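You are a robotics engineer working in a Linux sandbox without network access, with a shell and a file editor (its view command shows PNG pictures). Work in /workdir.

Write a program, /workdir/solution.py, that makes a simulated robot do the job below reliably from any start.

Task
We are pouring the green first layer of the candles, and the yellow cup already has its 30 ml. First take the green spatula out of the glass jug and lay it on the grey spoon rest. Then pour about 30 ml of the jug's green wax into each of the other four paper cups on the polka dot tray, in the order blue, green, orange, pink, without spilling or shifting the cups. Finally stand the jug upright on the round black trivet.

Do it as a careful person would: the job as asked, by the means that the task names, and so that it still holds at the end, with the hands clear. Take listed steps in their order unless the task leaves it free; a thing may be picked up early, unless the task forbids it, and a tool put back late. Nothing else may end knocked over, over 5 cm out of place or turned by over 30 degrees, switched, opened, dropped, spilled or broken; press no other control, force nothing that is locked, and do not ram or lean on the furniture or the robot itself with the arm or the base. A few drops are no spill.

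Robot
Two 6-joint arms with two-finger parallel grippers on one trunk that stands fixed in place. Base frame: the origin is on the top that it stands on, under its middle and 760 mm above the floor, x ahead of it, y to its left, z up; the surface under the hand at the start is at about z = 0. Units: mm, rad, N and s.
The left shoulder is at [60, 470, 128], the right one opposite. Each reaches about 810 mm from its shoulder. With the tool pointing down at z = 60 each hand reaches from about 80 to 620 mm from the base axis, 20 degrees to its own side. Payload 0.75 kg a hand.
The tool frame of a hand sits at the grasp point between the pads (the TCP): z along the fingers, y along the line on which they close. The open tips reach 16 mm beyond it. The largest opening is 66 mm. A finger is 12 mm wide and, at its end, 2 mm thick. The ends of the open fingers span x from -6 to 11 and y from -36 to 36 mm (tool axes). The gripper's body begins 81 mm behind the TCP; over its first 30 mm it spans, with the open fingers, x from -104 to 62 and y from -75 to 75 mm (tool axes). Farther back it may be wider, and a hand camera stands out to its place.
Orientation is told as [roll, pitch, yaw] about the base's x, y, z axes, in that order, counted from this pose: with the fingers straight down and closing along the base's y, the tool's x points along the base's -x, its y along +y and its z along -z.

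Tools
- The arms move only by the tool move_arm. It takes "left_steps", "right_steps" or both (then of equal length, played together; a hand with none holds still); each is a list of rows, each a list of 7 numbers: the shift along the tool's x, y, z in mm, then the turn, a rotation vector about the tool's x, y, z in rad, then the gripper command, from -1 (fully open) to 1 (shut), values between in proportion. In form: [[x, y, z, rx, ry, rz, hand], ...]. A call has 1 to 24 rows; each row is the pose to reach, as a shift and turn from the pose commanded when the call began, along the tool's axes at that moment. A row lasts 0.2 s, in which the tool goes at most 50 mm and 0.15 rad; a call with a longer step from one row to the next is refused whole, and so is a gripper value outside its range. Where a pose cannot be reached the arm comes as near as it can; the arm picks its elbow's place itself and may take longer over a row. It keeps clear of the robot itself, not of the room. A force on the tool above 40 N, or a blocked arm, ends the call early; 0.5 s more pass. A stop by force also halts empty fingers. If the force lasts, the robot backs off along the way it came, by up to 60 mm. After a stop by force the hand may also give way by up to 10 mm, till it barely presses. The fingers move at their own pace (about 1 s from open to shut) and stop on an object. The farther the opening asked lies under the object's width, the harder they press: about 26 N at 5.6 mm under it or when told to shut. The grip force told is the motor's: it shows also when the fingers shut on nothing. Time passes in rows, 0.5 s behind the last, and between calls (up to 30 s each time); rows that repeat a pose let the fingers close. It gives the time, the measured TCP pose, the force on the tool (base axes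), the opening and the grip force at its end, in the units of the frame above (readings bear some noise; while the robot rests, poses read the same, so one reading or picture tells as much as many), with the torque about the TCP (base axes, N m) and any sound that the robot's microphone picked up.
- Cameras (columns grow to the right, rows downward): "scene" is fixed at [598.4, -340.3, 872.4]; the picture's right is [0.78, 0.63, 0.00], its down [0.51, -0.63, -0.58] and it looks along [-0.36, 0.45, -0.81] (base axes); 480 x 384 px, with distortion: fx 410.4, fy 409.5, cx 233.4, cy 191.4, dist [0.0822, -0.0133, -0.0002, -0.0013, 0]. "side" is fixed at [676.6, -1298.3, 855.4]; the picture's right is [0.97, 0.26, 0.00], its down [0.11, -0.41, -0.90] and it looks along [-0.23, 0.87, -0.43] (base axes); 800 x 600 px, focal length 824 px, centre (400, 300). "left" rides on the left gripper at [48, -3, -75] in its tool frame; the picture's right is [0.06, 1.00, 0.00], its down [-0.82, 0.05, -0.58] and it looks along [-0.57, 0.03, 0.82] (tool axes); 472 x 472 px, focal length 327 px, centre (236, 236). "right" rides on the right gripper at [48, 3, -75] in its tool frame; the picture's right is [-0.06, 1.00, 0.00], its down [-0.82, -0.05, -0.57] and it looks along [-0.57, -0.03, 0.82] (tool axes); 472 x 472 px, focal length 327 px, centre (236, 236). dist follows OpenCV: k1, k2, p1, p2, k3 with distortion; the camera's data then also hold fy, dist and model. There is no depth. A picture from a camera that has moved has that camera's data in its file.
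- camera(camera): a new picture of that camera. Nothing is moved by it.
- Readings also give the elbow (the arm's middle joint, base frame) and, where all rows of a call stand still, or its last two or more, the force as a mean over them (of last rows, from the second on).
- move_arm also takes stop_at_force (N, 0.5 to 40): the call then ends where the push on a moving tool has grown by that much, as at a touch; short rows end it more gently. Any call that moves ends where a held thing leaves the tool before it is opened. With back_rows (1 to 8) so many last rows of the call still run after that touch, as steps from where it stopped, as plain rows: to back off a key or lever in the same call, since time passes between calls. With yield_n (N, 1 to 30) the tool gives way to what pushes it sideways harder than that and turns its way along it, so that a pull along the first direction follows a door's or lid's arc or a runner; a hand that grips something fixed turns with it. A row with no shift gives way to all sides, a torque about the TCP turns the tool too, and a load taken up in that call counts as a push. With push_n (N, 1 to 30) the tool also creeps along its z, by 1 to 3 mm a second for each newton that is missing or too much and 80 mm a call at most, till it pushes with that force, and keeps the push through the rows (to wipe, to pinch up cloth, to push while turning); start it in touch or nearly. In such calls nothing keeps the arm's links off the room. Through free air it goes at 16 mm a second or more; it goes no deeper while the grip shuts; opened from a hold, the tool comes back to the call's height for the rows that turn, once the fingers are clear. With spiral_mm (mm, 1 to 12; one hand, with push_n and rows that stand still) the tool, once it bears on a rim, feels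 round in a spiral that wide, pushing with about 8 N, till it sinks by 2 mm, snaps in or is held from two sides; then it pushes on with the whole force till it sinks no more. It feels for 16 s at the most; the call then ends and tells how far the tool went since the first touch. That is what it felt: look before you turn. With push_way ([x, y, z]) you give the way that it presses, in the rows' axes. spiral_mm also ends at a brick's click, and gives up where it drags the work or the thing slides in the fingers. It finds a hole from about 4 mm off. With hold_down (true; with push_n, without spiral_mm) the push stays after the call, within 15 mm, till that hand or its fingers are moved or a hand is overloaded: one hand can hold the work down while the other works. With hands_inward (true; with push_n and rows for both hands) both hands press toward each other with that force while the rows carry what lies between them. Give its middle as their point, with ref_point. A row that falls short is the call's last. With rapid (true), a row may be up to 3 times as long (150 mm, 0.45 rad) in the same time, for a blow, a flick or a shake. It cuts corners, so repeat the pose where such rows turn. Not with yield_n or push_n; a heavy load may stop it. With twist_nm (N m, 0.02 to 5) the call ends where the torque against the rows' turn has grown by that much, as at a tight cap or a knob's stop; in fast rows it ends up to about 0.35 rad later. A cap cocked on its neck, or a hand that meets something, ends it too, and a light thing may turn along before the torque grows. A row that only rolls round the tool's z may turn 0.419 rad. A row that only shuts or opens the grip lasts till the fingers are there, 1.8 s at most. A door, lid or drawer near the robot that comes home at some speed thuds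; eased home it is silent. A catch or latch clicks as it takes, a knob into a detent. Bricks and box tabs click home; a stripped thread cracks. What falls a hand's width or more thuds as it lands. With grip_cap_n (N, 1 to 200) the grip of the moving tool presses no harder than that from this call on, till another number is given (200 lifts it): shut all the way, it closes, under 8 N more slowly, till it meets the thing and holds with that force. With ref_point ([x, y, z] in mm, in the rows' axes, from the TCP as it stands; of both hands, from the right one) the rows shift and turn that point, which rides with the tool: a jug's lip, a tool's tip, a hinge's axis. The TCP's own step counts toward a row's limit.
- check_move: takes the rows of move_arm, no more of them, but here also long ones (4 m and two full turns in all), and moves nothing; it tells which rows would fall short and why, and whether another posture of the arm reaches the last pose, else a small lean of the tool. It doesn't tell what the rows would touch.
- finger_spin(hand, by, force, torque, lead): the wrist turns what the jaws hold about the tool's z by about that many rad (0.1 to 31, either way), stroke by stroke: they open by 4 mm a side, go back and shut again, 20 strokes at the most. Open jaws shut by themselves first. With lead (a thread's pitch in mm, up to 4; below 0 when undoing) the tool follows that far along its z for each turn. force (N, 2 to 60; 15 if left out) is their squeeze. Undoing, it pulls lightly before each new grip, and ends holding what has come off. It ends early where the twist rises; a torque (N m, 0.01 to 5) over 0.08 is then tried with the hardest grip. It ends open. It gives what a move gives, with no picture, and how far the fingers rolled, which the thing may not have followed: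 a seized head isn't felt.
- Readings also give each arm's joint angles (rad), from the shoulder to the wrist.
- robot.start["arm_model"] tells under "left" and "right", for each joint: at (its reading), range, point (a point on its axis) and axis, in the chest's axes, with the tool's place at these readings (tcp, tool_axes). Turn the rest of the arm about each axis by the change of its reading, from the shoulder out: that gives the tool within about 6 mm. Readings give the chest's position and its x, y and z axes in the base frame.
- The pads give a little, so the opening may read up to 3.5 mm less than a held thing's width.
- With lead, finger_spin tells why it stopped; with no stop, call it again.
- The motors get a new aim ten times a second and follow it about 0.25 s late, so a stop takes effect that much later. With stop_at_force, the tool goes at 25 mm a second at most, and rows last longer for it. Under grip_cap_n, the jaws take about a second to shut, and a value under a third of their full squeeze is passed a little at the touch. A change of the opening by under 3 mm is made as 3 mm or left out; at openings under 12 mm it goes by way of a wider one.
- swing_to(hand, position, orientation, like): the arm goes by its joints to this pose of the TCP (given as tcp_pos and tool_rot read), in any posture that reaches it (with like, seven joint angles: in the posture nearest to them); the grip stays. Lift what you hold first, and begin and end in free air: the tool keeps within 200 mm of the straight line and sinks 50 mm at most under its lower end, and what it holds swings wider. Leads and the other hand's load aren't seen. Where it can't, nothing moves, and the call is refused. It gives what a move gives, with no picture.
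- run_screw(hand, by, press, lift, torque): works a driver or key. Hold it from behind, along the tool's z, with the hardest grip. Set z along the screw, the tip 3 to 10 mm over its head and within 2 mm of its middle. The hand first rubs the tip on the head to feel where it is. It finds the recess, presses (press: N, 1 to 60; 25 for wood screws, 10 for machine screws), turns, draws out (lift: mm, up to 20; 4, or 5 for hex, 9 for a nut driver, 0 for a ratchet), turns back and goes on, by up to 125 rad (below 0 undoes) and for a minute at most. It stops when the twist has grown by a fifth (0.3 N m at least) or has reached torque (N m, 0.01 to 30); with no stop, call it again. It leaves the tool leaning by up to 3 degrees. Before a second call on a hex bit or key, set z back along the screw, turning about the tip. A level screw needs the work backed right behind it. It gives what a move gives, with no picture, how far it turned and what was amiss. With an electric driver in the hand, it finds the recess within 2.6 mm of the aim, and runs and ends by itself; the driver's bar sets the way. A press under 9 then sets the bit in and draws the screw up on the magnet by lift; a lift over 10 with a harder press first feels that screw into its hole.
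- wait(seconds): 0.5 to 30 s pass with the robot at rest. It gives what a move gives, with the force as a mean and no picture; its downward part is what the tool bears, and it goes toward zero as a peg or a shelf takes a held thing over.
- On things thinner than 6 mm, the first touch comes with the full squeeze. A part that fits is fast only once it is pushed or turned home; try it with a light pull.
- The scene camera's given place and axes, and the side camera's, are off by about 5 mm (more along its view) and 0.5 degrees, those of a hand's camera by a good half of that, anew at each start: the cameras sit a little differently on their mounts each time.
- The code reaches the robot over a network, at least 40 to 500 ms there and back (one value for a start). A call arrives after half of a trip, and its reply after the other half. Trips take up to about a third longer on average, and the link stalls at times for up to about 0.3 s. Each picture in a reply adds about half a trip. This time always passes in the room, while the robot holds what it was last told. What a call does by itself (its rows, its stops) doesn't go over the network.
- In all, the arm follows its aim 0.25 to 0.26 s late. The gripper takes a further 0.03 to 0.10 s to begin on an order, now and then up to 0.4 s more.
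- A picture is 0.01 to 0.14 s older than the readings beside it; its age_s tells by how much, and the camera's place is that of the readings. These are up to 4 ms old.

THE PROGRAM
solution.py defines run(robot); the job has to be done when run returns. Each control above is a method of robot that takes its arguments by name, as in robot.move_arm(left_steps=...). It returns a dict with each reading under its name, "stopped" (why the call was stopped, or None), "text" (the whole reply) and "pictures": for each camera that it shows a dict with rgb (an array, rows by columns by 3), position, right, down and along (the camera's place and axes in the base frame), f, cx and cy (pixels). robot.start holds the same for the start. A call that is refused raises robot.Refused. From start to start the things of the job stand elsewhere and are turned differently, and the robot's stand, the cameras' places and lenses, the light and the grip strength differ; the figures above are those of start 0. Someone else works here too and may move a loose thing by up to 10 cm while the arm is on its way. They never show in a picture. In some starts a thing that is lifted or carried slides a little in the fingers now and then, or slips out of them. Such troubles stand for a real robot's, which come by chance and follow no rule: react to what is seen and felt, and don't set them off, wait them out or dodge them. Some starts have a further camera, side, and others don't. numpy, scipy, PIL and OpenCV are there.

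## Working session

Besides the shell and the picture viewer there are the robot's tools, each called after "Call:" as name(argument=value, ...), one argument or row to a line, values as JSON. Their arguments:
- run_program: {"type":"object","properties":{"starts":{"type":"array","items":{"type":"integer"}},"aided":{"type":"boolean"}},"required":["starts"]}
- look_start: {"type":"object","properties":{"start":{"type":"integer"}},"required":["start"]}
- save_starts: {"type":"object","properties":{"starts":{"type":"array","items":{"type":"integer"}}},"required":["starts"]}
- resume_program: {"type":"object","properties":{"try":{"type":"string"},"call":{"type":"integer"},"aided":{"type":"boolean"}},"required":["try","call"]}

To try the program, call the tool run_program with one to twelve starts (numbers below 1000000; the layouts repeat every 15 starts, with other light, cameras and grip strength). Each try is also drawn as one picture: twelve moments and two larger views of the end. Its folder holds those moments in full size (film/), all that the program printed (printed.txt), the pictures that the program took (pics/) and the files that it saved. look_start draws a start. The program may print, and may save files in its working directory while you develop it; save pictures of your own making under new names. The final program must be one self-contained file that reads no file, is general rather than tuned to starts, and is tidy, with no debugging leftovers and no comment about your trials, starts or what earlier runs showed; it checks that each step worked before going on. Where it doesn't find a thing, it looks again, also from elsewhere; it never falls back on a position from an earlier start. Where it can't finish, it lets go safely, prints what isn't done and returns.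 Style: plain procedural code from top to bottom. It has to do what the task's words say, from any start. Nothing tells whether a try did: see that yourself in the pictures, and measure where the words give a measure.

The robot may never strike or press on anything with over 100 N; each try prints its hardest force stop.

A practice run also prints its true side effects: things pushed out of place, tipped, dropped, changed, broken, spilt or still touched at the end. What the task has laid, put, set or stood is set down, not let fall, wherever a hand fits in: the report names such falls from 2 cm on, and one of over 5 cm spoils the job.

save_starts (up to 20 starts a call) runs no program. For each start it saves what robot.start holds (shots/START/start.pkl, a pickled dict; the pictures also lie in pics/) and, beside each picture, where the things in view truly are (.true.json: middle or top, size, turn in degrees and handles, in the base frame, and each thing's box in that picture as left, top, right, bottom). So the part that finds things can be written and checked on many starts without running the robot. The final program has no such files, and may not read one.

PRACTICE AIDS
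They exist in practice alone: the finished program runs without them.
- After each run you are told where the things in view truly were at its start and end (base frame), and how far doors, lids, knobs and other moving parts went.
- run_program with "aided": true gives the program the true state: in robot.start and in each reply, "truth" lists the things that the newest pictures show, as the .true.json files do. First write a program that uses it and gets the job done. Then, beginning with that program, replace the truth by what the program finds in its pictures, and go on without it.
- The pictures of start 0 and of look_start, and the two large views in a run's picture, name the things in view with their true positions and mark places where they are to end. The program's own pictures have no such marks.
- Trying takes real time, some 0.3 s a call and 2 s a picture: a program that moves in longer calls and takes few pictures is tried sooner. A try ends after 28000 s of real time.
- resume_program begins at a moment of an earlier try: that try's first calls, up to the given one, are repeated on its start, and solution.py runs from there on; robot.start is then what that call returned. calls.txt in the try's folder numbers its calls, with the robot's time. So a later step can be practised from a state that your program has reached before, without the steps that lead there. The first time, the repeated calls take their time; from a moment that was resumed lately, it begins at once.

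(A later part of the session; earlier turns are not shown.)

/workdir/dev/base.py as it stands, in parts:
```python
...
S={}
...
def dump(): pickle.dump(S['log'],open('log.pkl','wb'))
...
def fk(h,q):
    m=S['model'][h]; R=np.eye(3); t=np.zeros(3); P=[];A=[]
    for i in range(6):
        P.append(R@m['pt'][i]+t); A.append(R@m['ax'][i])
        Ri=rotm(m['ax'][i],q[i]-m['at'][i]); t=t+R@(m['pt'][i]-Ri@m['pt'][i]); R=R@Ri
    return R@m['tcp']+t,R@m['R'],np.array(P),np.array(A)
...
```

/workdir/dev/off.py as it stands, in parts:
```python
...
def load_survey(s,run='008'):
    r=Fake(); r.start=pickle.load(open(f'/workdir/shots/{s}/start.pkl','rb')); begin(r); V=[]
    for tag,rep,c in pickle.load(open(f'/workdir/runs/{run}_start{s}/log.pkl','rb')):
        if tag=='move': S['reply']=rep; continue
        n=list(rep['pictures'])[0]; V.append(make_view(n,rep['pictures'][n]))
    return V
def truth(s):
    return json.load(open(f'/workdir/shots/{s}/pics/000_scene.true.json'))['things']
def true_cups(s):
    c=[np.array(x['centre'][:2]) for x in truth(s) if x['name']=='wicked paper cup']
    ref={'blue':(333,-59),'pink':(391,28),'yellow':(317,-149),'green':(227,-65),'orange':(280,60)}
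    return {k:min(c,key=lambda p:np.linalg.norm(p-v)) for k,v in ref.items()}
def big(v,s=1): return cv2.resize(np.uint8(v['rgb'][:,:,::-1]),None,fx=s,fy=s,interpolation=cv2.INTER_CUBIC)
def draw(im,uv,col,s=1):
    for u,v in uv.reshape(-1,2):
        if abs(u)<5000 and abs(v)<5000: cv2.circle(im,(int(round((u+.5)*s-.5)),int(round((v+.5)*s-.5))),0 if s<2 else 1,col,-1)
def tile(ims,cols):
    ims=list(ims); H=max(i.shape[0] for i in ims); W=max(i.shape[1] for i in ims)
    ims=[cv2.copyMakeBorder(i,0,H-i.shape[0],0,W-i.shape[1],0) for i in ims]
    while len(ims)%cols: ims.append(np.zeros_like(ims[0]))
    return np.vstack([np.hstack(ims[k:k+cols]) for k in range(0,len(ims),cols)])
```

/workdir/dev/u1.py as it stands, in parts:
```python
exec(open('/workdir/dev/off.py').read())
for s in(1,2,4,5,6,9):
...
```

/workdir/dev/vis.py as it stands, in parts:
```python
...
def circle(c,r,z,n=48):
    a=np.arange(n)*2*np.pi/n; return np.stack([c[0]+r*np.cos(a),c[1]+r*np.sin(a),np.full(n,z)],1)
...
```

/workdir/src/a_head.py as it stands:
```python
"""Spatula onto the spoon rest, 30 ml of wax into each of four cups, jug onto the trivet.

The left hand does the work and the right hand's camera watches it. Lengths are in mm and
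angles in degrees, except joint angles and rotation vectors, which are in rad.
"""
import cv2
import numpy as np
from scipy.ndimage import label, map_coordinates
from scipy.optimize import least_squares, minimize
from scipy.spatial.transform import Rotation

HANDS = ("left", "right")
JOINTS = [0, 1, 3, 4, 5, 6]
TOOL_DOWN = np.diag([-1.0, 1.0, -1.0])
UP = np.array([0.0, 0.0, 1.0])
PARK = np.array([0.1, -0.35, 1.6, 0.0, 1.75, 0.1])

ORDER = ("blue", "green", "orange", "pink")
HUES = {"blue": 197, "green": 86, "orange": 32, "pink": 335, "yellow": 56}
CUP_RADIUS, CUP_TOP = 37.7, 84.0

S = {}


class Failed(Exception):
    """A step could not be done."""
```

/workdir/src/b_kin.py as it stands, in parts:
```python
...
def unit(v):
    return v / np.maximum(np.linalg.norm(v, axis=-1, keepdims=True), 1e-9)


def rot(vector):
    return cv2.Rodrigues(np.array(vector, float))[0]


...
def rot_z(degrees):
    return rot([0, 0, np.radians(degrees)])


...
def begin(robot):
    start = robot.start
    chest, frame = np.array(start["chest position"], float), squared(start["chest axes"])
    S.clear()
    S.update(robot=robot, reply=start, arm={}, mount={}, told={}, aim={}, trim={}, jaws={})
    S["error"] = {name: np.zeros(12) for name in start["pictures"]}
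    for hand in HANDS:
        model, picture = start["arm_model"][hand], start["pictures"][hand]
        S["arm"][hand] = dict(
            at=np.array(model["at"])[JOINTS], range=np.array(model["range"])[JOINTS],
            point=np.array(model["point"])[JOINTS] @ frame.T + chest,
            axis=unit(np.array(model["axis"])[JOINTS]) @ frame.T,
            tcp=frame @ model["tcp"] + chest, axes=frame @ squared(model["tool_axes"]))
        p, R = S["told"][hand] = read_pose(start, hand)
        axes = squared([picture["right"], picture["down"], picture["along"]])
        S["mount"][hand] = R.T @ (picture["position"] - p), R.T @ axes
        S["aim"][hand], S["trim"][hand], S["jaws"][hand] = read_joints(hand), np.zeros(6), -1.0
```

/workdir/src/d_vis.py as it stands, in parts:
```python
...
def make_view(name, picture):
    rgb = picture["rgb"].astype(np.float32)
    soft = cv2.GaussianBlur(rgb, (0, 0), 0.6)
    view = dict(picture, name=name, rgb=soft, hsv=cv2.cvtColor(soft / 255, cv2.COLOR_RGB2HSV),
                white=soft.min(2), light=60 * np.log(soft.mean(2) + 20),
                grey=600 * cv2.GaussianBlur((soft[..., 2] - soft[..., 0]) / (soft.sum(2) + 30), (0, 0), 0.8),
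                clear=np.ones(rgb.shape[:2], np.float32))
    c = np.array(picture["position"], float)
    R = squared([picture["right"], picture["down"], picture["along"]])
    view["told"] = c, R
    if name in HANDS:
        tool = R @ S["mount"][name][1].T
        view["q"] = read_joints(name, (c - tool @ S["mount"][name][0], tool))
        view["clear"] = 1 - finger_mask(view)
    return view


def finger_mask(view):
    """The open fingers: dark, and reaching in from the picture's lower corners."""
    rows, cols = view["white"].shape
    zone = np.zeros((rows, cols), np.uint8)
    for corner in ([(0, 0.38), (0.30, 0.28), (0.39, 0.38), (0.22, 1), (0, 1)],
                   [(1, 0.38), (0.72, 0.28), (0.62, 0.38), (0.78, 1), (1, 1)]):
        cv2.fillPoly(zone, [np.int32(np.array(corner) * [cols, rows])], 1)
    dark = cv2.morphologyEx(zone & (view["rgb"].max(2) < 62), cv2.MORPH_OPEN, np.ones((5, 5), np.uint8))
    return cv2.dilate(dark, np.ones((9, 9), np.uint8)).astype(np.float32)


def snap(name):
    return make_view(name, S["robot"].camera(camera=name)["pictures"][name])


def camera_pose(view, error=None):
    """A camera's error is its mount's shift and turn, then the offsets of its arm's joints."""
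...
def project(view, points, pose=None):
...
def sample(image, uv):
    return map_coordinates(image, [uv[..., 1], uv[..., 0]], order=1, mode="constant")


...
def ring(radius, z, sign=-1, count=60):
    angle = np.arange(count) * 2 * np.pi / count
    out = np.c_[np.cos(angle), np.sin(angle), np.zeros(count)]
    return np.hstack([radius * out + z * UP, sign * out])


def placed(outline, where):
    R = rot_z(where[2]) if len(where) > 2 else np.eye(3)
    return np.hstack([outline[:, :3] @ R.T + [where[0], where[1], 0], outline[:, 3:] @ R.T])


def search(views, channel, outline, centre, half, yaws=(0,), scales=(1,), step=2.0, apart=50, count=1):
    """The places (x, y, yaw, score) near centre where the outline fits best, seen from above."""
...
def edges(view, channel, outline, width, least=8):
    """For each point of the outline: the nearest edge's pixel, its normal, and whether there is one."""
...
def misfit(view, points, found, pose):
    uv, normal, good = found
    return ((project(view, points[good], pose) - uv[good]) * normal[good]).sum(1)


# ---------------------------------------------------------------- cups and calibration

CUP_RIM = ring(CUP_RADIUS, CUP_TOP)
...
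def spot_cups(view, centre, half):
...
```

```bash
cd /workdir; cat >> src/d_vis.py <<'E'
def adjust(views, cups, found):
    """Fits the cameras' errors and the cups' places to the rim edges found in all views."""
    names = sorted({view["name"] for view in views})
    hand_spread = np.r_[2, 2, 4, [0.006] * 3, 0.015, 0.015, 0.02, 0.04, 0.04, 0.04]
    fixed_spread = np.r_[5, 5, 8, [0.01] * 3, [1] * 6]
    spread = np.concatenate([hand_spread if name in HANDS else fixed_spread for name in names])

    def residuals(x):
        errors = dict(zip(names, (x[:len(spread)] * spread).reshape(-1, 12)))
        points = np.vstack([CUP_RIM[:, :3] + [*c, 0] for c in x[len(spread):].reshape(-1, 2)])
        gaps = np.concatenate([misfit(view, points, f, camera_pose(view, errors[view["name"]]))
                               for view, f in zip(views, found)])
        return np.r_[np.sign(gaps) * np.sqrt(np.log1p((gaps / 0.7) ** 2)) / 2, x[:len(spread)]]

    x = np.r_[np.concatenate([S["error"][name] for name in names]) / spread, np.ravel(list(cups.values()))]
    x = least_squares(residuals, x, ftol=1e-4, max_nfev=15).x
    S["error"].update(zip(names, (x[:len(spread)] * spread).reshape(-1, 12)))
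    return dict(zip(cups, x[len(spread):].reshape(-1, 2)))


def calibrate(views, centre):
    """Finds the cups, and from them how the joints' readings and the cameras' mounts are off."""
    spotted = [spot_cups(view, centre, 260) for view in views]
    cups = {name: np.median([s[name] for s in spotted if name in s], 0)
            for name in HUES if sum(name in s for s in spotted) > 1}
    if not cups:
        return cups
    found = []
    for view, s in zip(views, spotted):
        uv = np.vstack([project(view, placed(CUP_RIM, s.get(name, c))[:, :3]) for name, c in cups.items()])
        rims = uv.reshape(len(cups), -1, 2)
        good = [name in s and np.linalg.norm(s[name] - c) < 70 for name, c in cups.items()]
        found.append((uv, unit(rims - rims.mean(1, keepdims=True)).reshape(-1, 2), np.repeat(good, len(CUP_RIM))))
    cups = adjust(views, cups, found)
    for width in (6, 3.5, 2):
        rims = np.vstack([placed(CUP_RIM, c) for c in cups.values()])
        cups = adjust(views, cups, [edges(view, "white", rims, width * (1 if view["name"] in HANDS else 0.6))
                                    for view in views])
    return cups


E
python - <<'E'
s=open('/workdir/dev/off.py').read()
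s=s.replace("return json.load(open(f'/workdir/shots/{s}/pics/000_scene.true.json'))['things']","return [t for f in glob.glob(f'/workdir/shots/{s}/pics/*.true.json') for t in json.load(open(f))['things']]")
open('/workdir/dev/off.py','w').write(s)
E
cat > dev/u2.py <<'E'
exec(open('/workdir/dev/off.py').read())
out={}
for s in(1,2,4,5,6,9):
    V=load_survey(s); T=true_cups(s); t=time.time()
    c=calibrate(V[:12],(310,-30))
    print('start',s,' '.join(f"{k[0]}{c[k]-T[k]}" for k in sorted(c)),round(time.time()-t,1))
    for n,e in S['error'].items(): print('   ',n,e[:3],np.degrees(e[3:6]),np.degrees(e[6:]) if n in HANDS else '')
    rims = np.vstack([placed(CUP_RIM, x) for x in c.values()])
    print('    med px',[round(float(np.median(np.abs(misfit(v,rims[:,:3],edges(v,'white',rims,2.5),camera_pose(v))))),2) for v in V[:12]])
    out[s]=dict(S['error'])
pickle.dump(out,open('/workdir/dev/err.pkl','wb'))
E
python dev/u2.py
```

```text
start 1 b[1.8 1.5] g[1.8 0.9] o[1.5 1.5] p[2.2 0.8] y[-14.6 -89.5] 4.0
    scene [-0.6 -2.1 -0.1] [-0.1 -0.1  0.2] 
    right [ 0.2  2.3 -5. ] [ 0.2 -0.1 -0.2] [ 0.6 -0.2 -0.  -0.4 -1.4 -2.4]
    left [ 0.4  2.5 -5.5] [ 0.1 -0.2 -0.2] [-0.3 -0.1 -0.3  0.3  0.4  1.3]
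    side [ 1.1 -4.4 -0.2] [-0.1  0.2  0.1] 
    med px [0.3, 0.4, 0.2, 0.3, 0.2, 0.3, 0.2, 0.2, 0.3, 0.2, 0.3, 0.2]
start 2 b[7.4 1.9] g[7.3 1.4] o[7.3 1.8] p[7.9 1.1] y[6.8 1. ] 3.6
    scene [  1.5  -0.6 -10.2] [-0.   0.6  0.3] 
    right [-1.8  0.3 -8.8] [ 0.1 -0.2 -0.1] [-1.4 -0.1 -0.3  3.5 -1.2 -1.2]
    left [ 1.9  2.1 -3.7] [0.3 0.2 0.1] [-1.2 -0.2  0.2  2.5 -1.1  0.1]
    side [ 4.4 -2.5  3.2] [-0.2  0.2  0.3] 
    med px [0.2, 0.4, 0.2, 0.2, 0.2, 0.2, 0.2, 0.2, 0.3, 0.3, 0.2, 0.2]
start 4 b[-8.1 -2.3] g[-8.  -3.3] o[-8.7 -2.6] p[-8.1 -2.9] y[-8.2 -3.2] 3.6
    scene [-2.7 -3.3  2.7] [ 0.3 -0.4 -0.2] 
    right [-2.   1.7 -3.9] [0.5 0.1 0.1] [-0.3 -0.2  0.4 -1.2  3.  -0.7]
    left [-2.2 -0.3 -4.2] [0.3 0.  0.1] [ 0.1  0.3 -0.3  0.9  1.7 -0.8]
    side [-5.9  0.9 -4.1] [-0.1 -0.  -0.1] 
    med px [0.2, 0.3, 0.2, 0.3, 0.2, 0.2, 0.2, 0.2, 0.3, 0.2, 0.4, 0.2]
start 5 b[ 3.3 -2.5] g[ 3.3 -3.3] o[ 3.4 -2.6] p[ 3.7 -3.2] y[ 2.9 -3.4] 3.3
    scene [0.1 0.3 7.7] [-0.2 -0.   0.1] 
    right [ 1.5  2.4 -1.7] [0.2 0.3 0.2] [ 0.3 -0.5  0.3 -1.4 -1.2  1.1]
    left [-0.4  1.1  2.1] [-0.1 -0.1  0.1] [-0.4  0.2 -0.6  2.1 -0.8 -4.8]
    side [-0.1 -5.5  3.6] [-0.5  0.   0.2] 
    med px [0.2, 0.3, 0.2, 0.3, 0.2, 0.2, 0.2, 0.2, 0.3, 0.3, 0.3, 0.2]
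start 6 b[ 1.5 -0.8] g[ 1.6 -1.6] o[ 1.4 -0.6] p[ 1.8 -1.3] y[-14.8 -91.8] 3.3
    scene [-2.1  2.4  1.6] [-0.3 -0.3  0.1] 
    right [-0.3 -0.5  0.4] [0.3 0.1 0. ] [ 1.3  0.1 -0.3 -2.7 -1.1 -3.2]
    left [-0.3  6.1 -0.5] [0.2 0.4 0.2] [ 0.4  0.2  0.4 -0.3 -1.5  1.7]
    side [-2.3 -2.9 -3.9] [-0.1  0.1 -0.2] 
    med px [0.2, 0.3, 0.3, 0.3, 0.3, 0.3, 0.3, 0.2, 0.3, 0.2, 0.3, 0.3]
start 9 b[-1.6  3.3] g[-1.6  2.4] o[-2.  3.] p[-1.3  2.6] y[-1.8  2.4] 3.5
    scene [3.  1.2 0.5] [-0.3  0.4 -0.1] 
    right [-0.6 -0.1 -1.9] [ 0.1  0.1 -0. ] [-0.3 -0.2 -0.3  1.7  0.6 -3.1]
    left [-3.1 -1.4 -3.2] [ 0.  -0.1 -0.1] [ 0.9  0.1 -0.1 -2.8  0.6  3.2]
    side [-2.6 -1.8  3.7] [-0.2  0.  -0.1] 
    med px [0.3, 0.3, 0.2, 0.3, 0.2, 0.3, 0.2, 0.3, 0.3, 0.2, 0.3, 0.2]
```

```bash
cd /workdir; cat > dev/u3.py <<'E'
exec(open('/workdir/dev/off.py').read())
E=pickle.load(open('/workdir/dev/err.pkl','rb')); ims=[]
for s in(1,2,4,5,6,9):
    V=load_survey(s); S['error']=E[s]
    for h in HANDS:
        W=[v for v in V if v['name']==h]
        m=np.max([v['rgb'] for v in W],0); v=dict(W[0],rgb=np.clip(m*1.3,0,255)); im=big(v,2)
        p,R=fk(h,v['q']+E[s][h][6:]); P=np.array([[x,y,16] for x in(-6,6) for y in(-33,33)])
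        draw(im,project(v,p+P@R.T),(0,0,255),2)
        ims.append(im[260:560,120:860])
cv2.imwrite('/workdir/view/m1.png',tile(ims,2))
E
python dev/u3.py
```

```text
(no output)
```

View /workdir/view/m1.png

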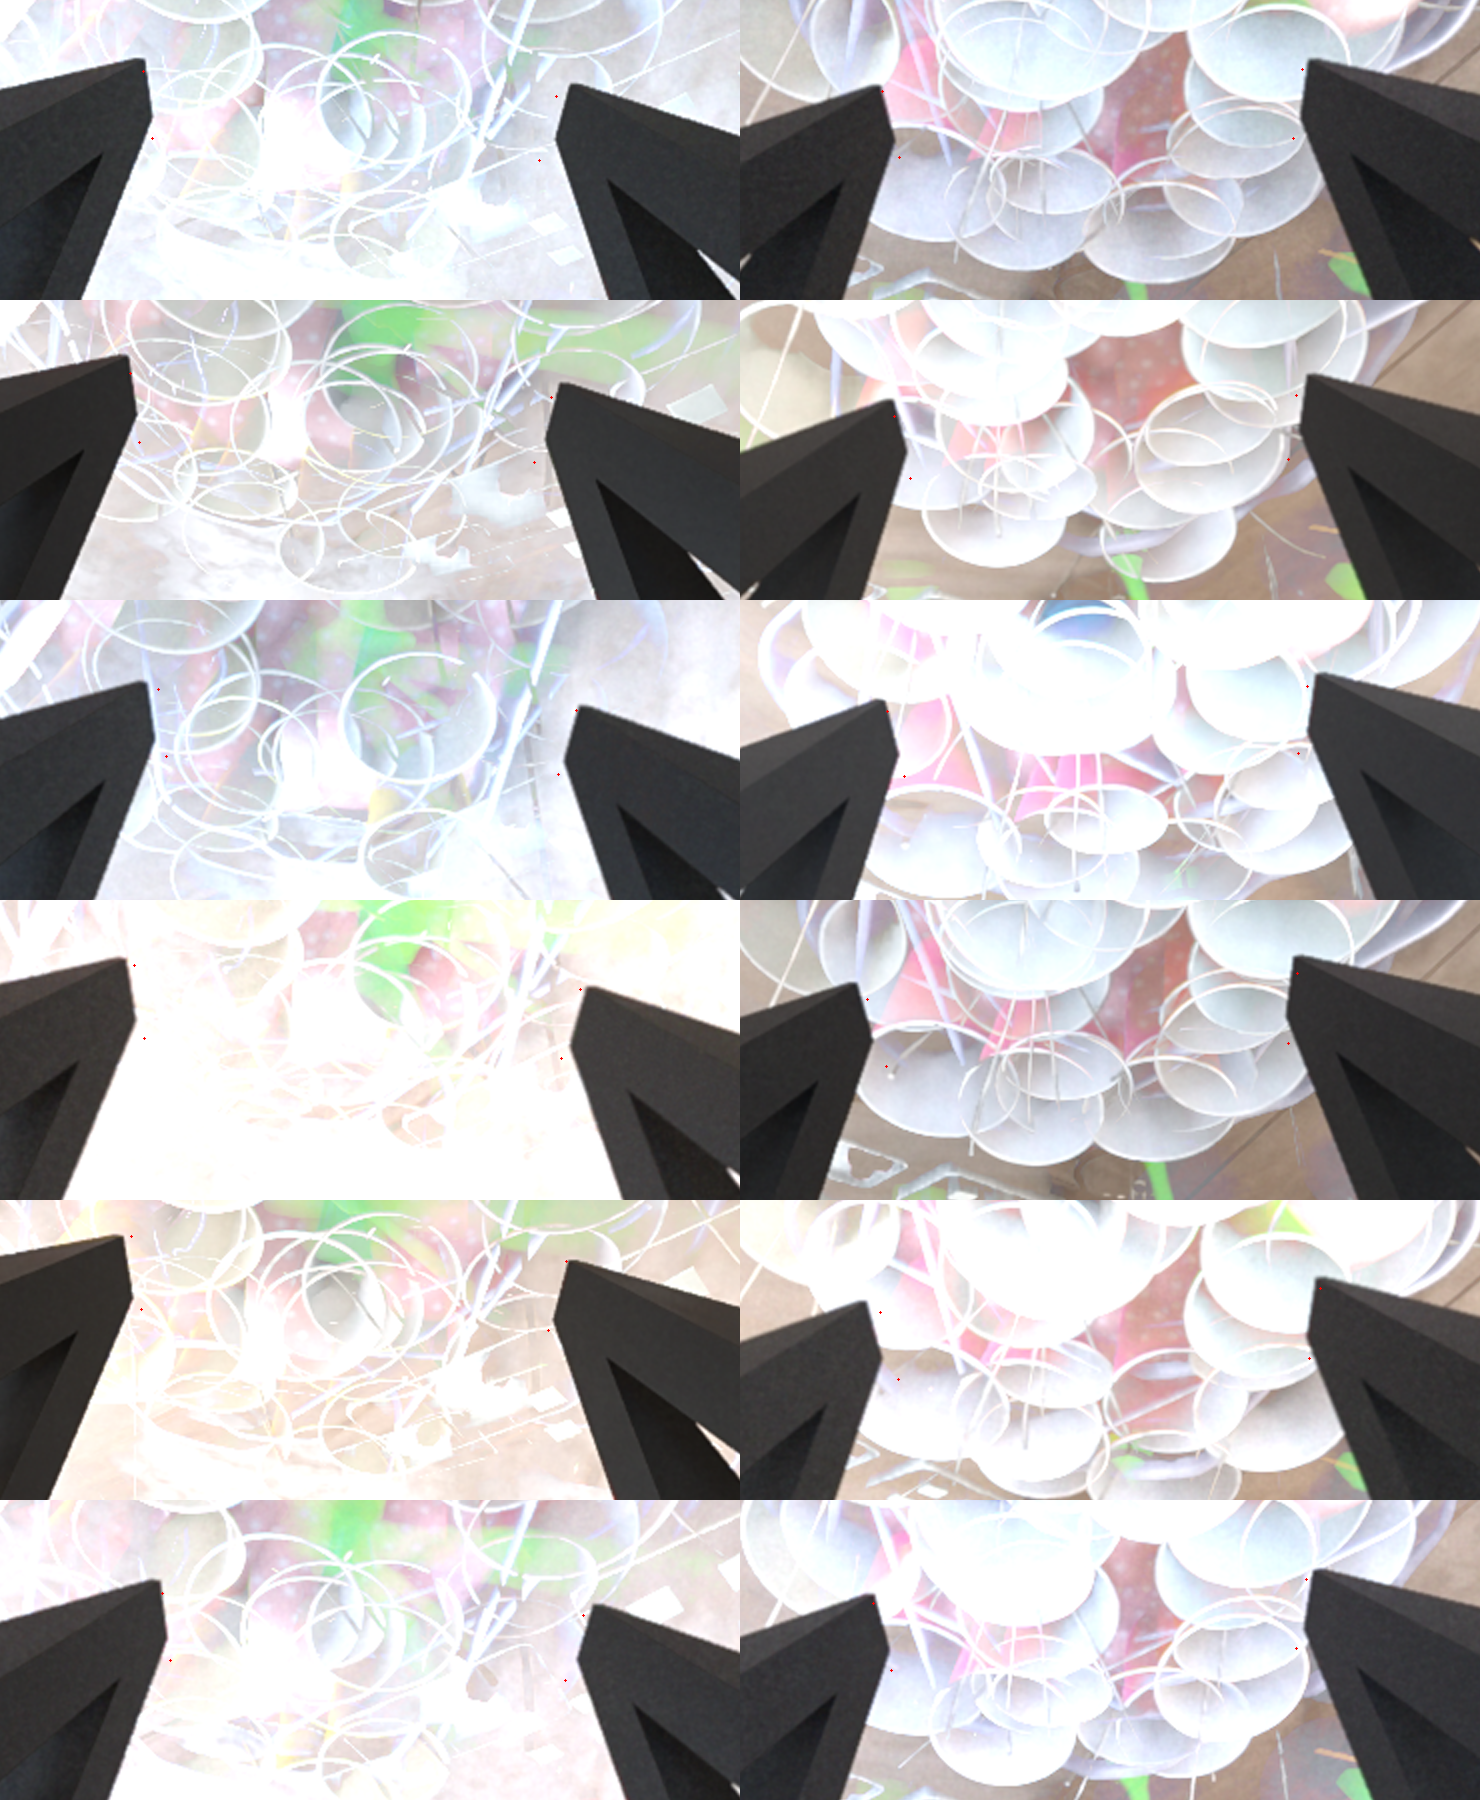

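```bash
cd /workdir; cat > dev/u4.py <<'E'
exec(open('/workdir/dev/off.py').read())
E=pickle.load(open('/workdir/dev/err.pkl','rb')); ims=[]
def corners(W):
    m=np.max([v['rgb'].max(2) for v in W],0)
    dark=cv2.resize(m,None,fx=4,fy=4)<80
    lab,_=label(dark); out=[]
    H,Wd=dark.shape
    for side in(1,-1):
        k=lab[int(H*0.52),int(Wd*(0.5-side*0.42))]
        r,c=np.nonzero(lab==k); P=(np.c_[c,r]+0.5)/4-0.5
        for d in((side*0.6,-0.8),(side*1,0.1)): out.append(P[(P@d).argmax()])
    return np.array(out)
np.set_printoptions(precision=1); A={h:[] for h in HANDS}; N={h:[] for h in HANDS}
for s in(1,2,4,5,6,9):
    V=load_survey(s); S['error']=E[s]
    for h in HANDS:
        W=[v for v in V if v['name']==h][:5]; uv=corners(W); v=W[0]
        p,R=fk(h,v['q']+E[s][h][6:]); c,Rc=camera_pose(v); c=R.T@(c-p); Rc=R.T@Rc
        ray=np.c_[(uv-235.5)/v['f'],np.ones(4)]@Rc.T; P=c+ray*((16-c[2])/ray[:,2])[:,None]
        print(s,h,P[:,:2].ravel()); A[h].append(P)
        c,Rc=S['mount'][h]; ray=np.c_[(uv-235.5)/v['f'],np.ones(4)]@Rc.T; N[h].append(c+ray*((16-c[2])/ray[:,2])[:,None])
for h in HANDS: print(h,np.mean(A[h],0)[:,:2].ravel(),np.std(A[h],0)[:,:2].ravel(),'nominal',np.mean(N[h],0)[:,:2].ravel(),np.std(N[h],0)[:,:2].ravel())
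E
python dev/u4.py
```

```text
1 left [  7.8 -32.9  -2.2 -32.8   8.1  35.   -1.7  34.9]
1 right [  6.9 -33.4  -3.  -33.2   7.4  34.1  -2.6  34. ]
2 left [  8.8 -33.2  -0.9 -32.9   8.4  34.   -1.7  34. ]
2 right [  8.9 -32.9  -1.2 -32.8   9.5  34.5  -0.5  34.2]
4 left [  6.7 -35.   -3.3 -34.9   6.5  33.5  -3.8  33.7]
4 right [  7.8 -33.3  -2.  -33.4   7.7  34.2  -2.1  34.1]
5 left [  6.7 -34.4  -3.1 -34.2   6.2  34.2  -4.1  34.3]
5 right [  8.6 -34.2  -1.5 -34.2   8.5  32.3  -1.3  32.2]
6 left [  5.9 -34.5  -4.3 -34.4   6.   33.5  -4.1  33.6]
6 right [  7.7 -34.9  -2.1 -35.    7.5  32.4  -2.2  32.3]
9 left [  7.8 -33.4  -2.1 -33.3   7.8  34.2  -2.1  34.3]
9 right [  7.2 -32.7  -2.4 -32.7   7.2  34.3  -2.5  34. ]
left [  7.3 -33.9  -2.7 -33.8   7.2  34.1  -2.9  34.1] [1.  0.8 1.1 0.8 1.  0.5 1.1 0.5] nominal [  8.2 -32.4  -1.4 -32.3   8.2  33.5  -1.7  33.6] [2.2 1.8 2.3 1.8 2.3 2.3 2.4 2.3]
right [  7.8 -33.6  -2.  -33.6   8.   33.6  -1.9  33.5] [0.7 0.8 0.6 0.8 0.8 0.9 0.7 0.9] nominal [  7.7 -32.1  -1.9 -32.1   7.8  32.9  -1.7  32.7] [1.3 2.6 1.2 2.6 1.3 1.8 1.4 1.7]
```

```bash
cd /workdir; python - <<'E'
s=open('src/d_vis.py').read()
a=s.index('def finger_mask'); b=s.index('def snap(')
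s=s[:a]+s[b:]
s=s.replace('''        view["clear"] = 1 - finger_mask(view)
''','')
s=s.replace('''(0, 0), 0.8),
                clear=np.ones(rgb.shape[:2], np.float32))
''','''(0, 0), 0.8))
    S["clear"].setdefault(name, np.ones(rgb.shape[:2], np.float32))
''')
s=s.replace('view["clear"]','S["clear"][view["name"]]')
s=s.replace('''def adjust(views''','''def learn_fingers(hand, views):
    """The open fingers are what stays dark in all views. Keeps their mask and their tips' corners."""
    brightest = np.max([view["rgb"].max(2) for view in views if view["name"] == hand], 0)
    rows, cols = brightest.shape
    seeds = [(int(0.52 * rows), int(0.08 * cols)), (int(0.52 * rows), int(0.92 * cols))]
    limit = max(np.median(brightest[r - 5:r + 5, c - 5:c + 5]) for r, c in seeds) + 40
    parts = label(brightest < limit)[0]
    corners, fingers = [], np.zeros((rows, cols), np.uint8)
    for inward, seed in zip((1, -1), seeds):
        finger = (parts == parts[seed]) & (parts > 0)
        pixels = np.argwhere(finger)[:, ::-1]
        fingers |= finger
        corners += [pixels[(pixels @ way).argmax()] for way in ((0.6 * inward, -0.8), (inward, 0.1))]
    S["clear"][hand] = np.float32(cv2.dilate(fingers, np.ones((7, 7), np.uint8)) == 0)
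    S["tips"][hand] = np.array(corners)


def adjust(views''')
s=s.replace('''        gaps = np.concatenate([misfit(view, points, f, camera_pose(view, errors[view["name"]]))
                               for view, f in zip(views, found)])
''','''        gaps = [misfit(view, points, f, camera_pose(view, errors[view["name"]])) for view, f in zip(views, found)]
        for hand, view in {view["name"]: view for view in views if view["name"] in HANDS}.items():
            (c, R), error = S["mount"][hand], errors[hand]
            off = project(view, FINGERTIPS, (c + R @ error[:3], R @ rot(error[3:6]))) - S["tips"][hand]
            gaps.append(np.repeat(0.4 * off.ravel(), 10))
        gaps = np.concatenate(gaps)
''')
s=s.replace('''    spotted = [spot_cups''','''    for hand in HANDS:
        learn_fingers(hand, views)
    spotted = [spot_cups''')
open('src/d_vis.py','w').write(s)
s=open('src/b_kin.py').read()
s=s.replace("trim={}, jaws={})","trim={}, jaws={}, clear={}, tips={})")
open('src/b_kin.py','w').write(s)
s=open('src/a_head.py').read()
s=s.replace('''
ORDER''','''FINGERTIPS = np.array([[7.8, -33, 16], [-2, -33, 16], [7.8, 33, 16], [-2, 33, 16]])

ORDER''')
open('src/a_head.py','w').write(s)
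E
cat > dev/u5.py <<'E'
exec(open('/workdir/dev/off.py').read())
for s in(1,2,4,5,6,9):
    V=load_survey(s); T=true_cups(s); CUP_RIM=ring(37.7,84)
    c=calibrate(V[:12],(310,-30)); W=V[2:12]
    rims = np.vstack([placed(CUP_RIM, x) for x in c.values()]); F=[edges(v,'white',rims,2.5) for v in W]
    sp=np.r_[2, 2, 4, [0.006] * 3, 0.015, 0.015, 0.02, 0.04, 0.04, 0.04]
    def res(x):
        er={'left':x[:12]*sp,'right':x[12:24]*sp}; P=np.vstack([ring(x[24],x[25])[:,:3]+[*k,0] for k in x[26:].reshape(-1,2)])
        g=[misfit(v,P,f,camera_pose(v,er[v['name']])) for v,f in zip(W,F)]
        for h,v in {v['name']:v for v in W}.items():
            (cc,R),e=S['mount'][h],er[h]; g.append(np.repeat(0.4*(project(v,FINGERTIPS,(cc+R@e[:3],R@rot(e[3:6])))-S['tips'][h]).ravel(),10))
        g=np.concatenate(g); return np.r_[np.sign(g)*np.sqrt(np.log1p((g/0.7)**2))/2,x[:24]]
    x0=np.r_[S['error']['left']/sp,S['error']['right']/sp,37.7,84,np.ravel(list(c.values()))]
    r=least_squares(res,x0); x=r.x
    print(s,'r,z',np.round(x[24:26],2).tolist(),'cost',round((res(x0)**2).sum()/2,1),round(r.cost,1),'mounts',x[:3]*sp[:3],x[12:15]*sp[:3],'cup err',np.mean([p-T[k] for k,p in zip(c,x[26:].reshape(-1,2))],0), 'before',np.mean([c[k]-T[k] for k in c],0))
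E
python dev/u5.py
```

```text
1 r,z [37.45, 81.15] cost 93.4 81.3 mounts [-0.8  1.9 -2.8] [-0.1  0.9 -2.6] cup err [ -0.5 -17.7] before [ -1.4 -17.6]
2 r,z [37.41, 82.65] cost 96.7 88.1 mounts [ 1.2  2.  -1.5] [-2.3  1.2 -6. ] cup err [9.6 1.6] before [9.2 1.5]
4 r,z [37.46, 81.39] cost 96.5 86.2 mounts [-1.4 -1.7 -0.7] [-2.6  1.4 -1.3] cup err [-7.3 -2.4] before [-8.  -2.6]
5 r,z [37.56, 81.94] cost 95.5 89.9 mounts [-0.4 -0.7  4.7] [ 2.8  2.8 -0.4] cup err [ 4.  -2.1] before [ 3.4 -2.3]
6 r,z [37.53, 80.44] cost 110.7 97.5 mounts [0.4 3.4 1.9] [ 0.9 -1.1  2.4] cup err [ -2.  -18.1] before [ -3.2 -18.2]
9 r,z [37.56, 80.79] cost 89.6 79.7 mounts [-3.5 -1.8 -1. ] [-1.3 -1.  -0.2] cup err [-0.3  2.2] before [-1.4  2. ]
```

```bash
cd /workdir; sed -i 's/CUP_RADIUS, CUP_TOP = 37.7, 84.0/CUP_RADIUS, CUP_TOP = 37.5, 82.0/' src/a_head.py; sed -i "s/return {k:min(c,key=lambda p:np.linalg.norm(p-v)) for k,v in ref.items()}/return {k:min(c+[np.array(ref['yellow'])],key=lambda p:np.linalg.norm(p-v)) for k,v in ref.items()}/" dev/off.py; python dev/u2.py | grep start; cat >> dev/off.py <<'E'
def rect(v,centre,yaw,z,hx,hy,step=0.5,ch='rgb'):
    x,y=np.meshgrid(np.arange(-hx,hx,step),np.arange(hy,-hy,-step)); P=np.dstack([x,y,np.full(x.shape,z)])@rot_z(yaw).T+[*centre,0]
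    uv=project(v,P).astype(np.float32); im=cv2.remap(v[ch],uv[...,0],uv[...,1],cv2.INTER_CUBIC)
    return np.uint8(np.clip(im[...,::-1]*1.4,0,255)) if ch=='rgb' else im
def grid(im,hx,hy,step=0.5,d=20):
    for x in range(-(hx//d)*d,hx,d):
        for y in range(-(hy//d)*d,hy,d): cv2.circle(im,(int((x+hx)/step),int((hy-y)/step)),3 if x==y==0 else 1,(0,255,255),-1)
    return im
E
cat > dev/u6.py <<'E'
exec(open('/workdir/dev/off.py').read())
E=pickle.load(open('/workdir/dev/err.pkl','rb')); ims=[]
print([t for t in truth(1) if 'rest' in t['name'] or 'trivet' in t['name']][:2])
for s in(1,6):
    V=load_survey(s); S['error']=E[s]
    for k in(12,13): ims.append(grid(rect(V[k],(261,270),90,18,130,70,1/3),130,70,1/3))
for s in(1,6):
    V=load_survey(s); S['error']=E[s]
    ims.append(np.hstack([grid(rect(V[k],(436,157),-132,97,75,70,1/2.6),75,70,1/2.6) for k in(16,17)]))
    ims.append(np.hstack([grid(rect(V[k],(581,40),0,17,100,100,1/1.9),100,100,1/1.9) for k in(18,17)]))
cv2.imwrite('/workdir/view/m1.png',tile(ims,2))
E
python dev/u6.py
```

```text
start 1 b[2.5 1. ] g[2.9 0.1] o[2.  0.2] p[2.3 0. ] y[2.4 0.5] 5.1
start 2 b[9.7 2.3] g[10.1  1.4] o[9.6 1.4] p[9.7 1.2] y[9.5 1.8] 5.1
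start 4 b[-7.4 -1.9] g[-6.8 -2.7] o[-7.5 -2.7] p[-7.6 -2.9] y[-7.5 -2.2] 6.2
start 5 b[ 3.5 -1.5] g[ 4.  -1.9] o[ 4.3 -2. ] p[ 4.  -2.9] y[ 2.9 -1.9] 6.4
start 6 b[0.3 0.5] g[0.8 0.1] o[1.2 0.2] p[ 0.8 -0.9] y[-0.5 -0. ] 6.3
start 9 b[-1.   2.9] g[-0.6  1.8] o[-1.5  1.9] p[-1.2  1.9] y[-0.9  2.4] 4.9
[{'name': 'spoon rest', 'centre': [260.0, 270.0, 15.0], 'size': [218.0, 95.0, 28.0], 'yaw': -90.0, 'tilt': 1, 'foot_top_z': [-1.0, 30.0], 'box': [304, 380, 352, 431]}, {'name': 'trivet', 'top': [580.0, 40.0, 18.0], 'size': [102.0, 102.0], 'yaw': -90.0}]
```

View /workdir/view/m1.png

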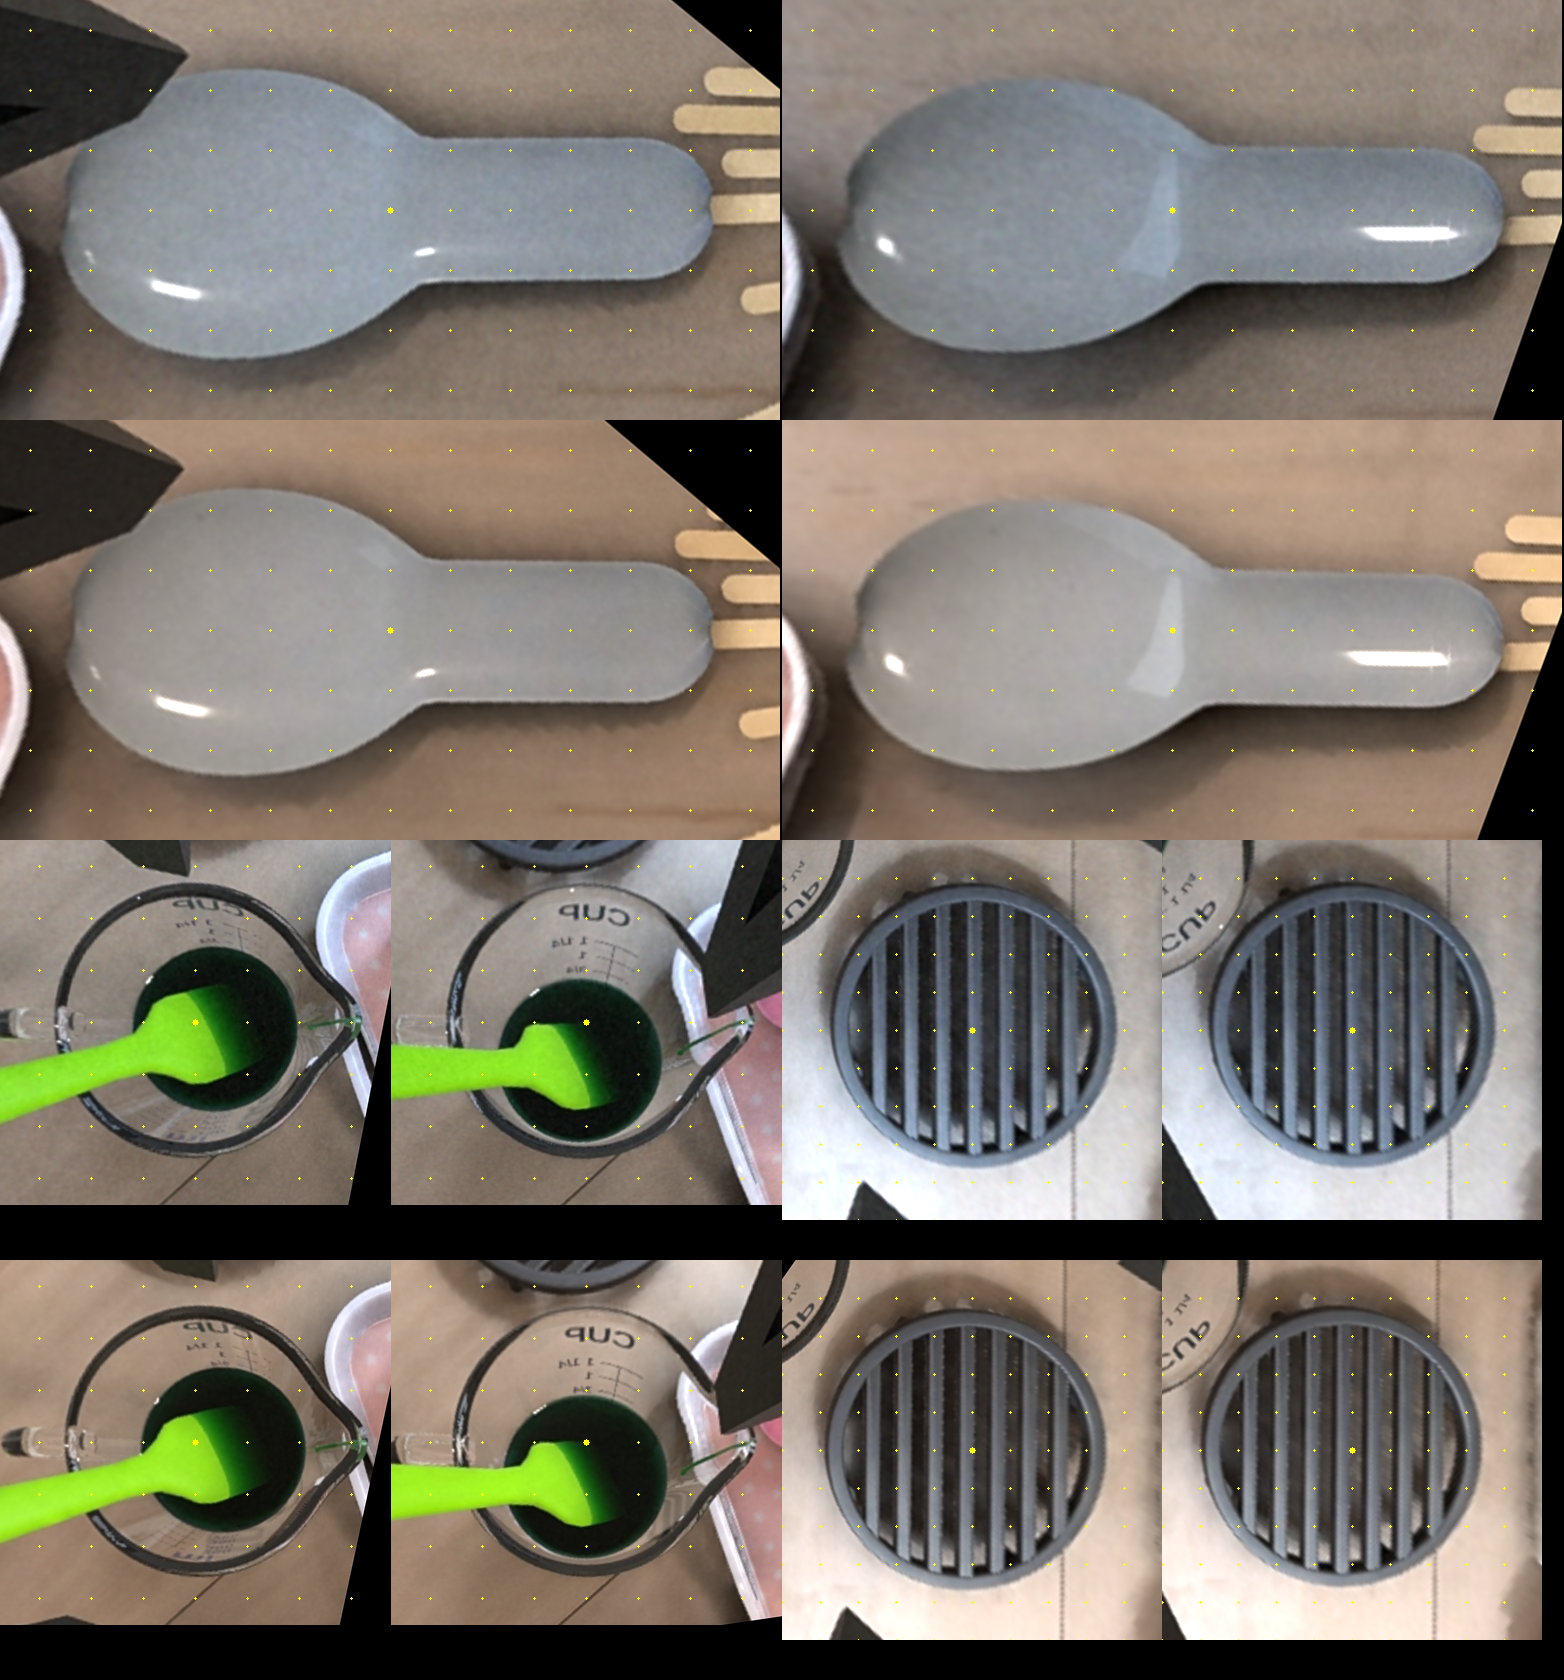

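```bash
cd /workdir; python - <<'E'
s=open('src/d_vis.py').read()
s=s.replace('''def placed(outline''','''def mirrored(half, z, sign):
    """The closed outline whose upper half runs through the points (x, y) from +x to -x."""
    corners = np.vstack([half, np.array(half)[::-1] * [1, -1]])
    run = np.r_[0, np.cumsum(np.linalg.norm(np.diff(corners, axis=0), axis=1))]
    x, y = (np.interp(np.arange(0, run[-1], 3.0), run, corners[:, k]) for k in (0, 1))
    out = unit(np.c_[np.roll(y, -1) - np.roll(y, 1), np.roll(x, 1) - np.roll(x, -1), 0 * x])
    return np.c_[x, y, np.full(len(x), z), sign * out]


def placed(outline''')
s=s.replace('''# ---------------------------------------------------------------- cups and''','''def soften(gaps, scale=0.7):
    return np.sign(gaps) * np.sqrt(np.log1p((gaps / scale) ** 2))


def refine(views, channel, outline, where):
    """The outline's place (x, y, yaw) after a close fit, and the share of it that lies on edges."""
    x = np.array(where[:3], float)
    for width in (5, 3, 2):
        found = [edges(view, channel, placed(outline, x), width) for view in views]
        poses = [camera_pose(view) for view in views]

        def gaps(x):
            return np.concatenate([misfit(view, placed(outline, x)[:, :3], f, pose)
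                                   for view, f, pose in zip(views, found, poses)])

        x = least_squares(lambda x: np.r_[soften(gaps(x), width / 3), (x - where[:3]) / 30], x, ftol=1e-4).x
    seen = sum((sample(S["clear"][view["name"]], project(view, placed(outline, x)[:, :3])) > 0.9).sum() for view in views)
    return x, (np.abs(gaps(x)) < 1.5).sum() / max(seen, 0.6 * len(outline))


# ---------------------------------------------------------------- cups and''')
s=s.replace("np.r_[np.sign(gaps) * np.sqrt(np.log1p((gaps / 0.7) ** 2)) / 2, x[:len(spread)]]","np.r_[soften(gaps) / 2, x[:len(spread)]]")
open('src/d_vis.py','w').write(s)
E
cat > dev/u7.py <<'E'
exec(open('/workdir/dev/off.py').read())
E=pickle.load(open('/workdir/dev/err.pkl','rb')); ims=[]; acc=[]
half=[(64,0),(62.5,5),(57,12),(51,19),(46,27)]+[(52*np.cos(a),52*np.sin(a)) for a in np.radians(np.arange(40,181,10))]
O=mirrored(half,97,1); I=O.copy(); I[:,:3]-=4*O[:,3:]; I[:,3:]*=-1
for s in(1,2,4,5,6,9):
    V=load_survey(s); S['error']=E[s]; W=V[15:18]
    p=search(W,'light',np.vstack([O,I]),(436,157),60,yaws=range(0,360,8),count=2); x,sh=refine(W,'light',np.vstack([O,I]),p[0])
    print(s,p,x,sh,[round(refine(W,'light',np.vstack([O,I])+[0,0,dz,0,0,0],x)[1],2) for dz in(-6,-4,-2,0,2,4)])
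    for v in W: acc.append(np.where(rect(dict(v,c=S['clear']['left']),x[:2],x[2],97,110,70,1/6,'c')[...,None]>0.9,rect(v,x[:2],x[2],97,110,70,1/6),np.nan))
m=np.nanmedian(acc,0); m=np.uint8(np.nan_to_num(m)); grid(m,110,70,1/6,10)
draw(m,np.vstack([O,I])[:,:2]*[6,-6]+[660,420],(0,0,255),1.0001)
for q in np.vstack([O,I])[:,:2]*[6,-6]+[660,420]: cv2.circle(m,(int(q[0]),int(q[1])),2,(0,0,255),-1)
cv2.imwrite('/workdir/view/m1.png',m)
E
python dev/u7.py 2>&1 | grep -v Warn
```

```text
1 [array([438. , 157. , 224. ,   0.5]), array([378. , 109. , 152. ,   0.1])] [437.7 157.9 226.3] 0.6415929203539823 [np.float64(0.49), np.float64(0.47), np.float64(0.54), np.float64(0.65), np.float64(0.66), np.float64(0.6)]
2 [array([442. , 159. , 224. ,   0.6]), array([452. , 101. , 320. ,   0.1])] [442.1 159.6 228. ] 0.7109144542772862 [np.float64(0.51), np.float64(0.56), np.float64(0.65), np.float64(0.71), np.float64(0.65), np.float64(0.52)]
4 [array([430. , 155. , 224. ,   0.5]), array([440. ,  97. , 320. ,   0.1])] [428.9 154.  228.3] 0.6828908554572272 [np.float64(0.47), np.float64(0.57), np.float64(0.65), np.float64(0.69), np.float64(0.63), np.float64(0.51)]
5 [array([440. , 155. , 224. ,   0.6]), array([450. ,  97. , 320. ,   0.1])] [440.1 154.4 226.5] 0.6887905604719764 [np.float64(0.44), np.float64(0.48), np.float64(0.64), np.float64(0.68), np.float64(0.67), np.float64(0.57)]
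6 [array([436. , 157. , 232. ,   0.6]), array([456. , 111. , 320. ,   0.1])] [436.1 156.2 228.1] 0.6607669616519174 [np.float64(0.54), np.float64(0.64), np.float64(0.73), np.float64(0.66), np.float64(0.54), np.float64(0.44)]
9 [array([434. , 159. , 224. ,   0.6]), array([376. , 107. , 184. ,   0.1])] [434.4 159.1 227.2] 0.6607669616519174 [np.float64(0.46), np.float64(0.47), np.float64(0.59), np.float64(0.65), np.float64(0.62), np.float64(0.55)]
```

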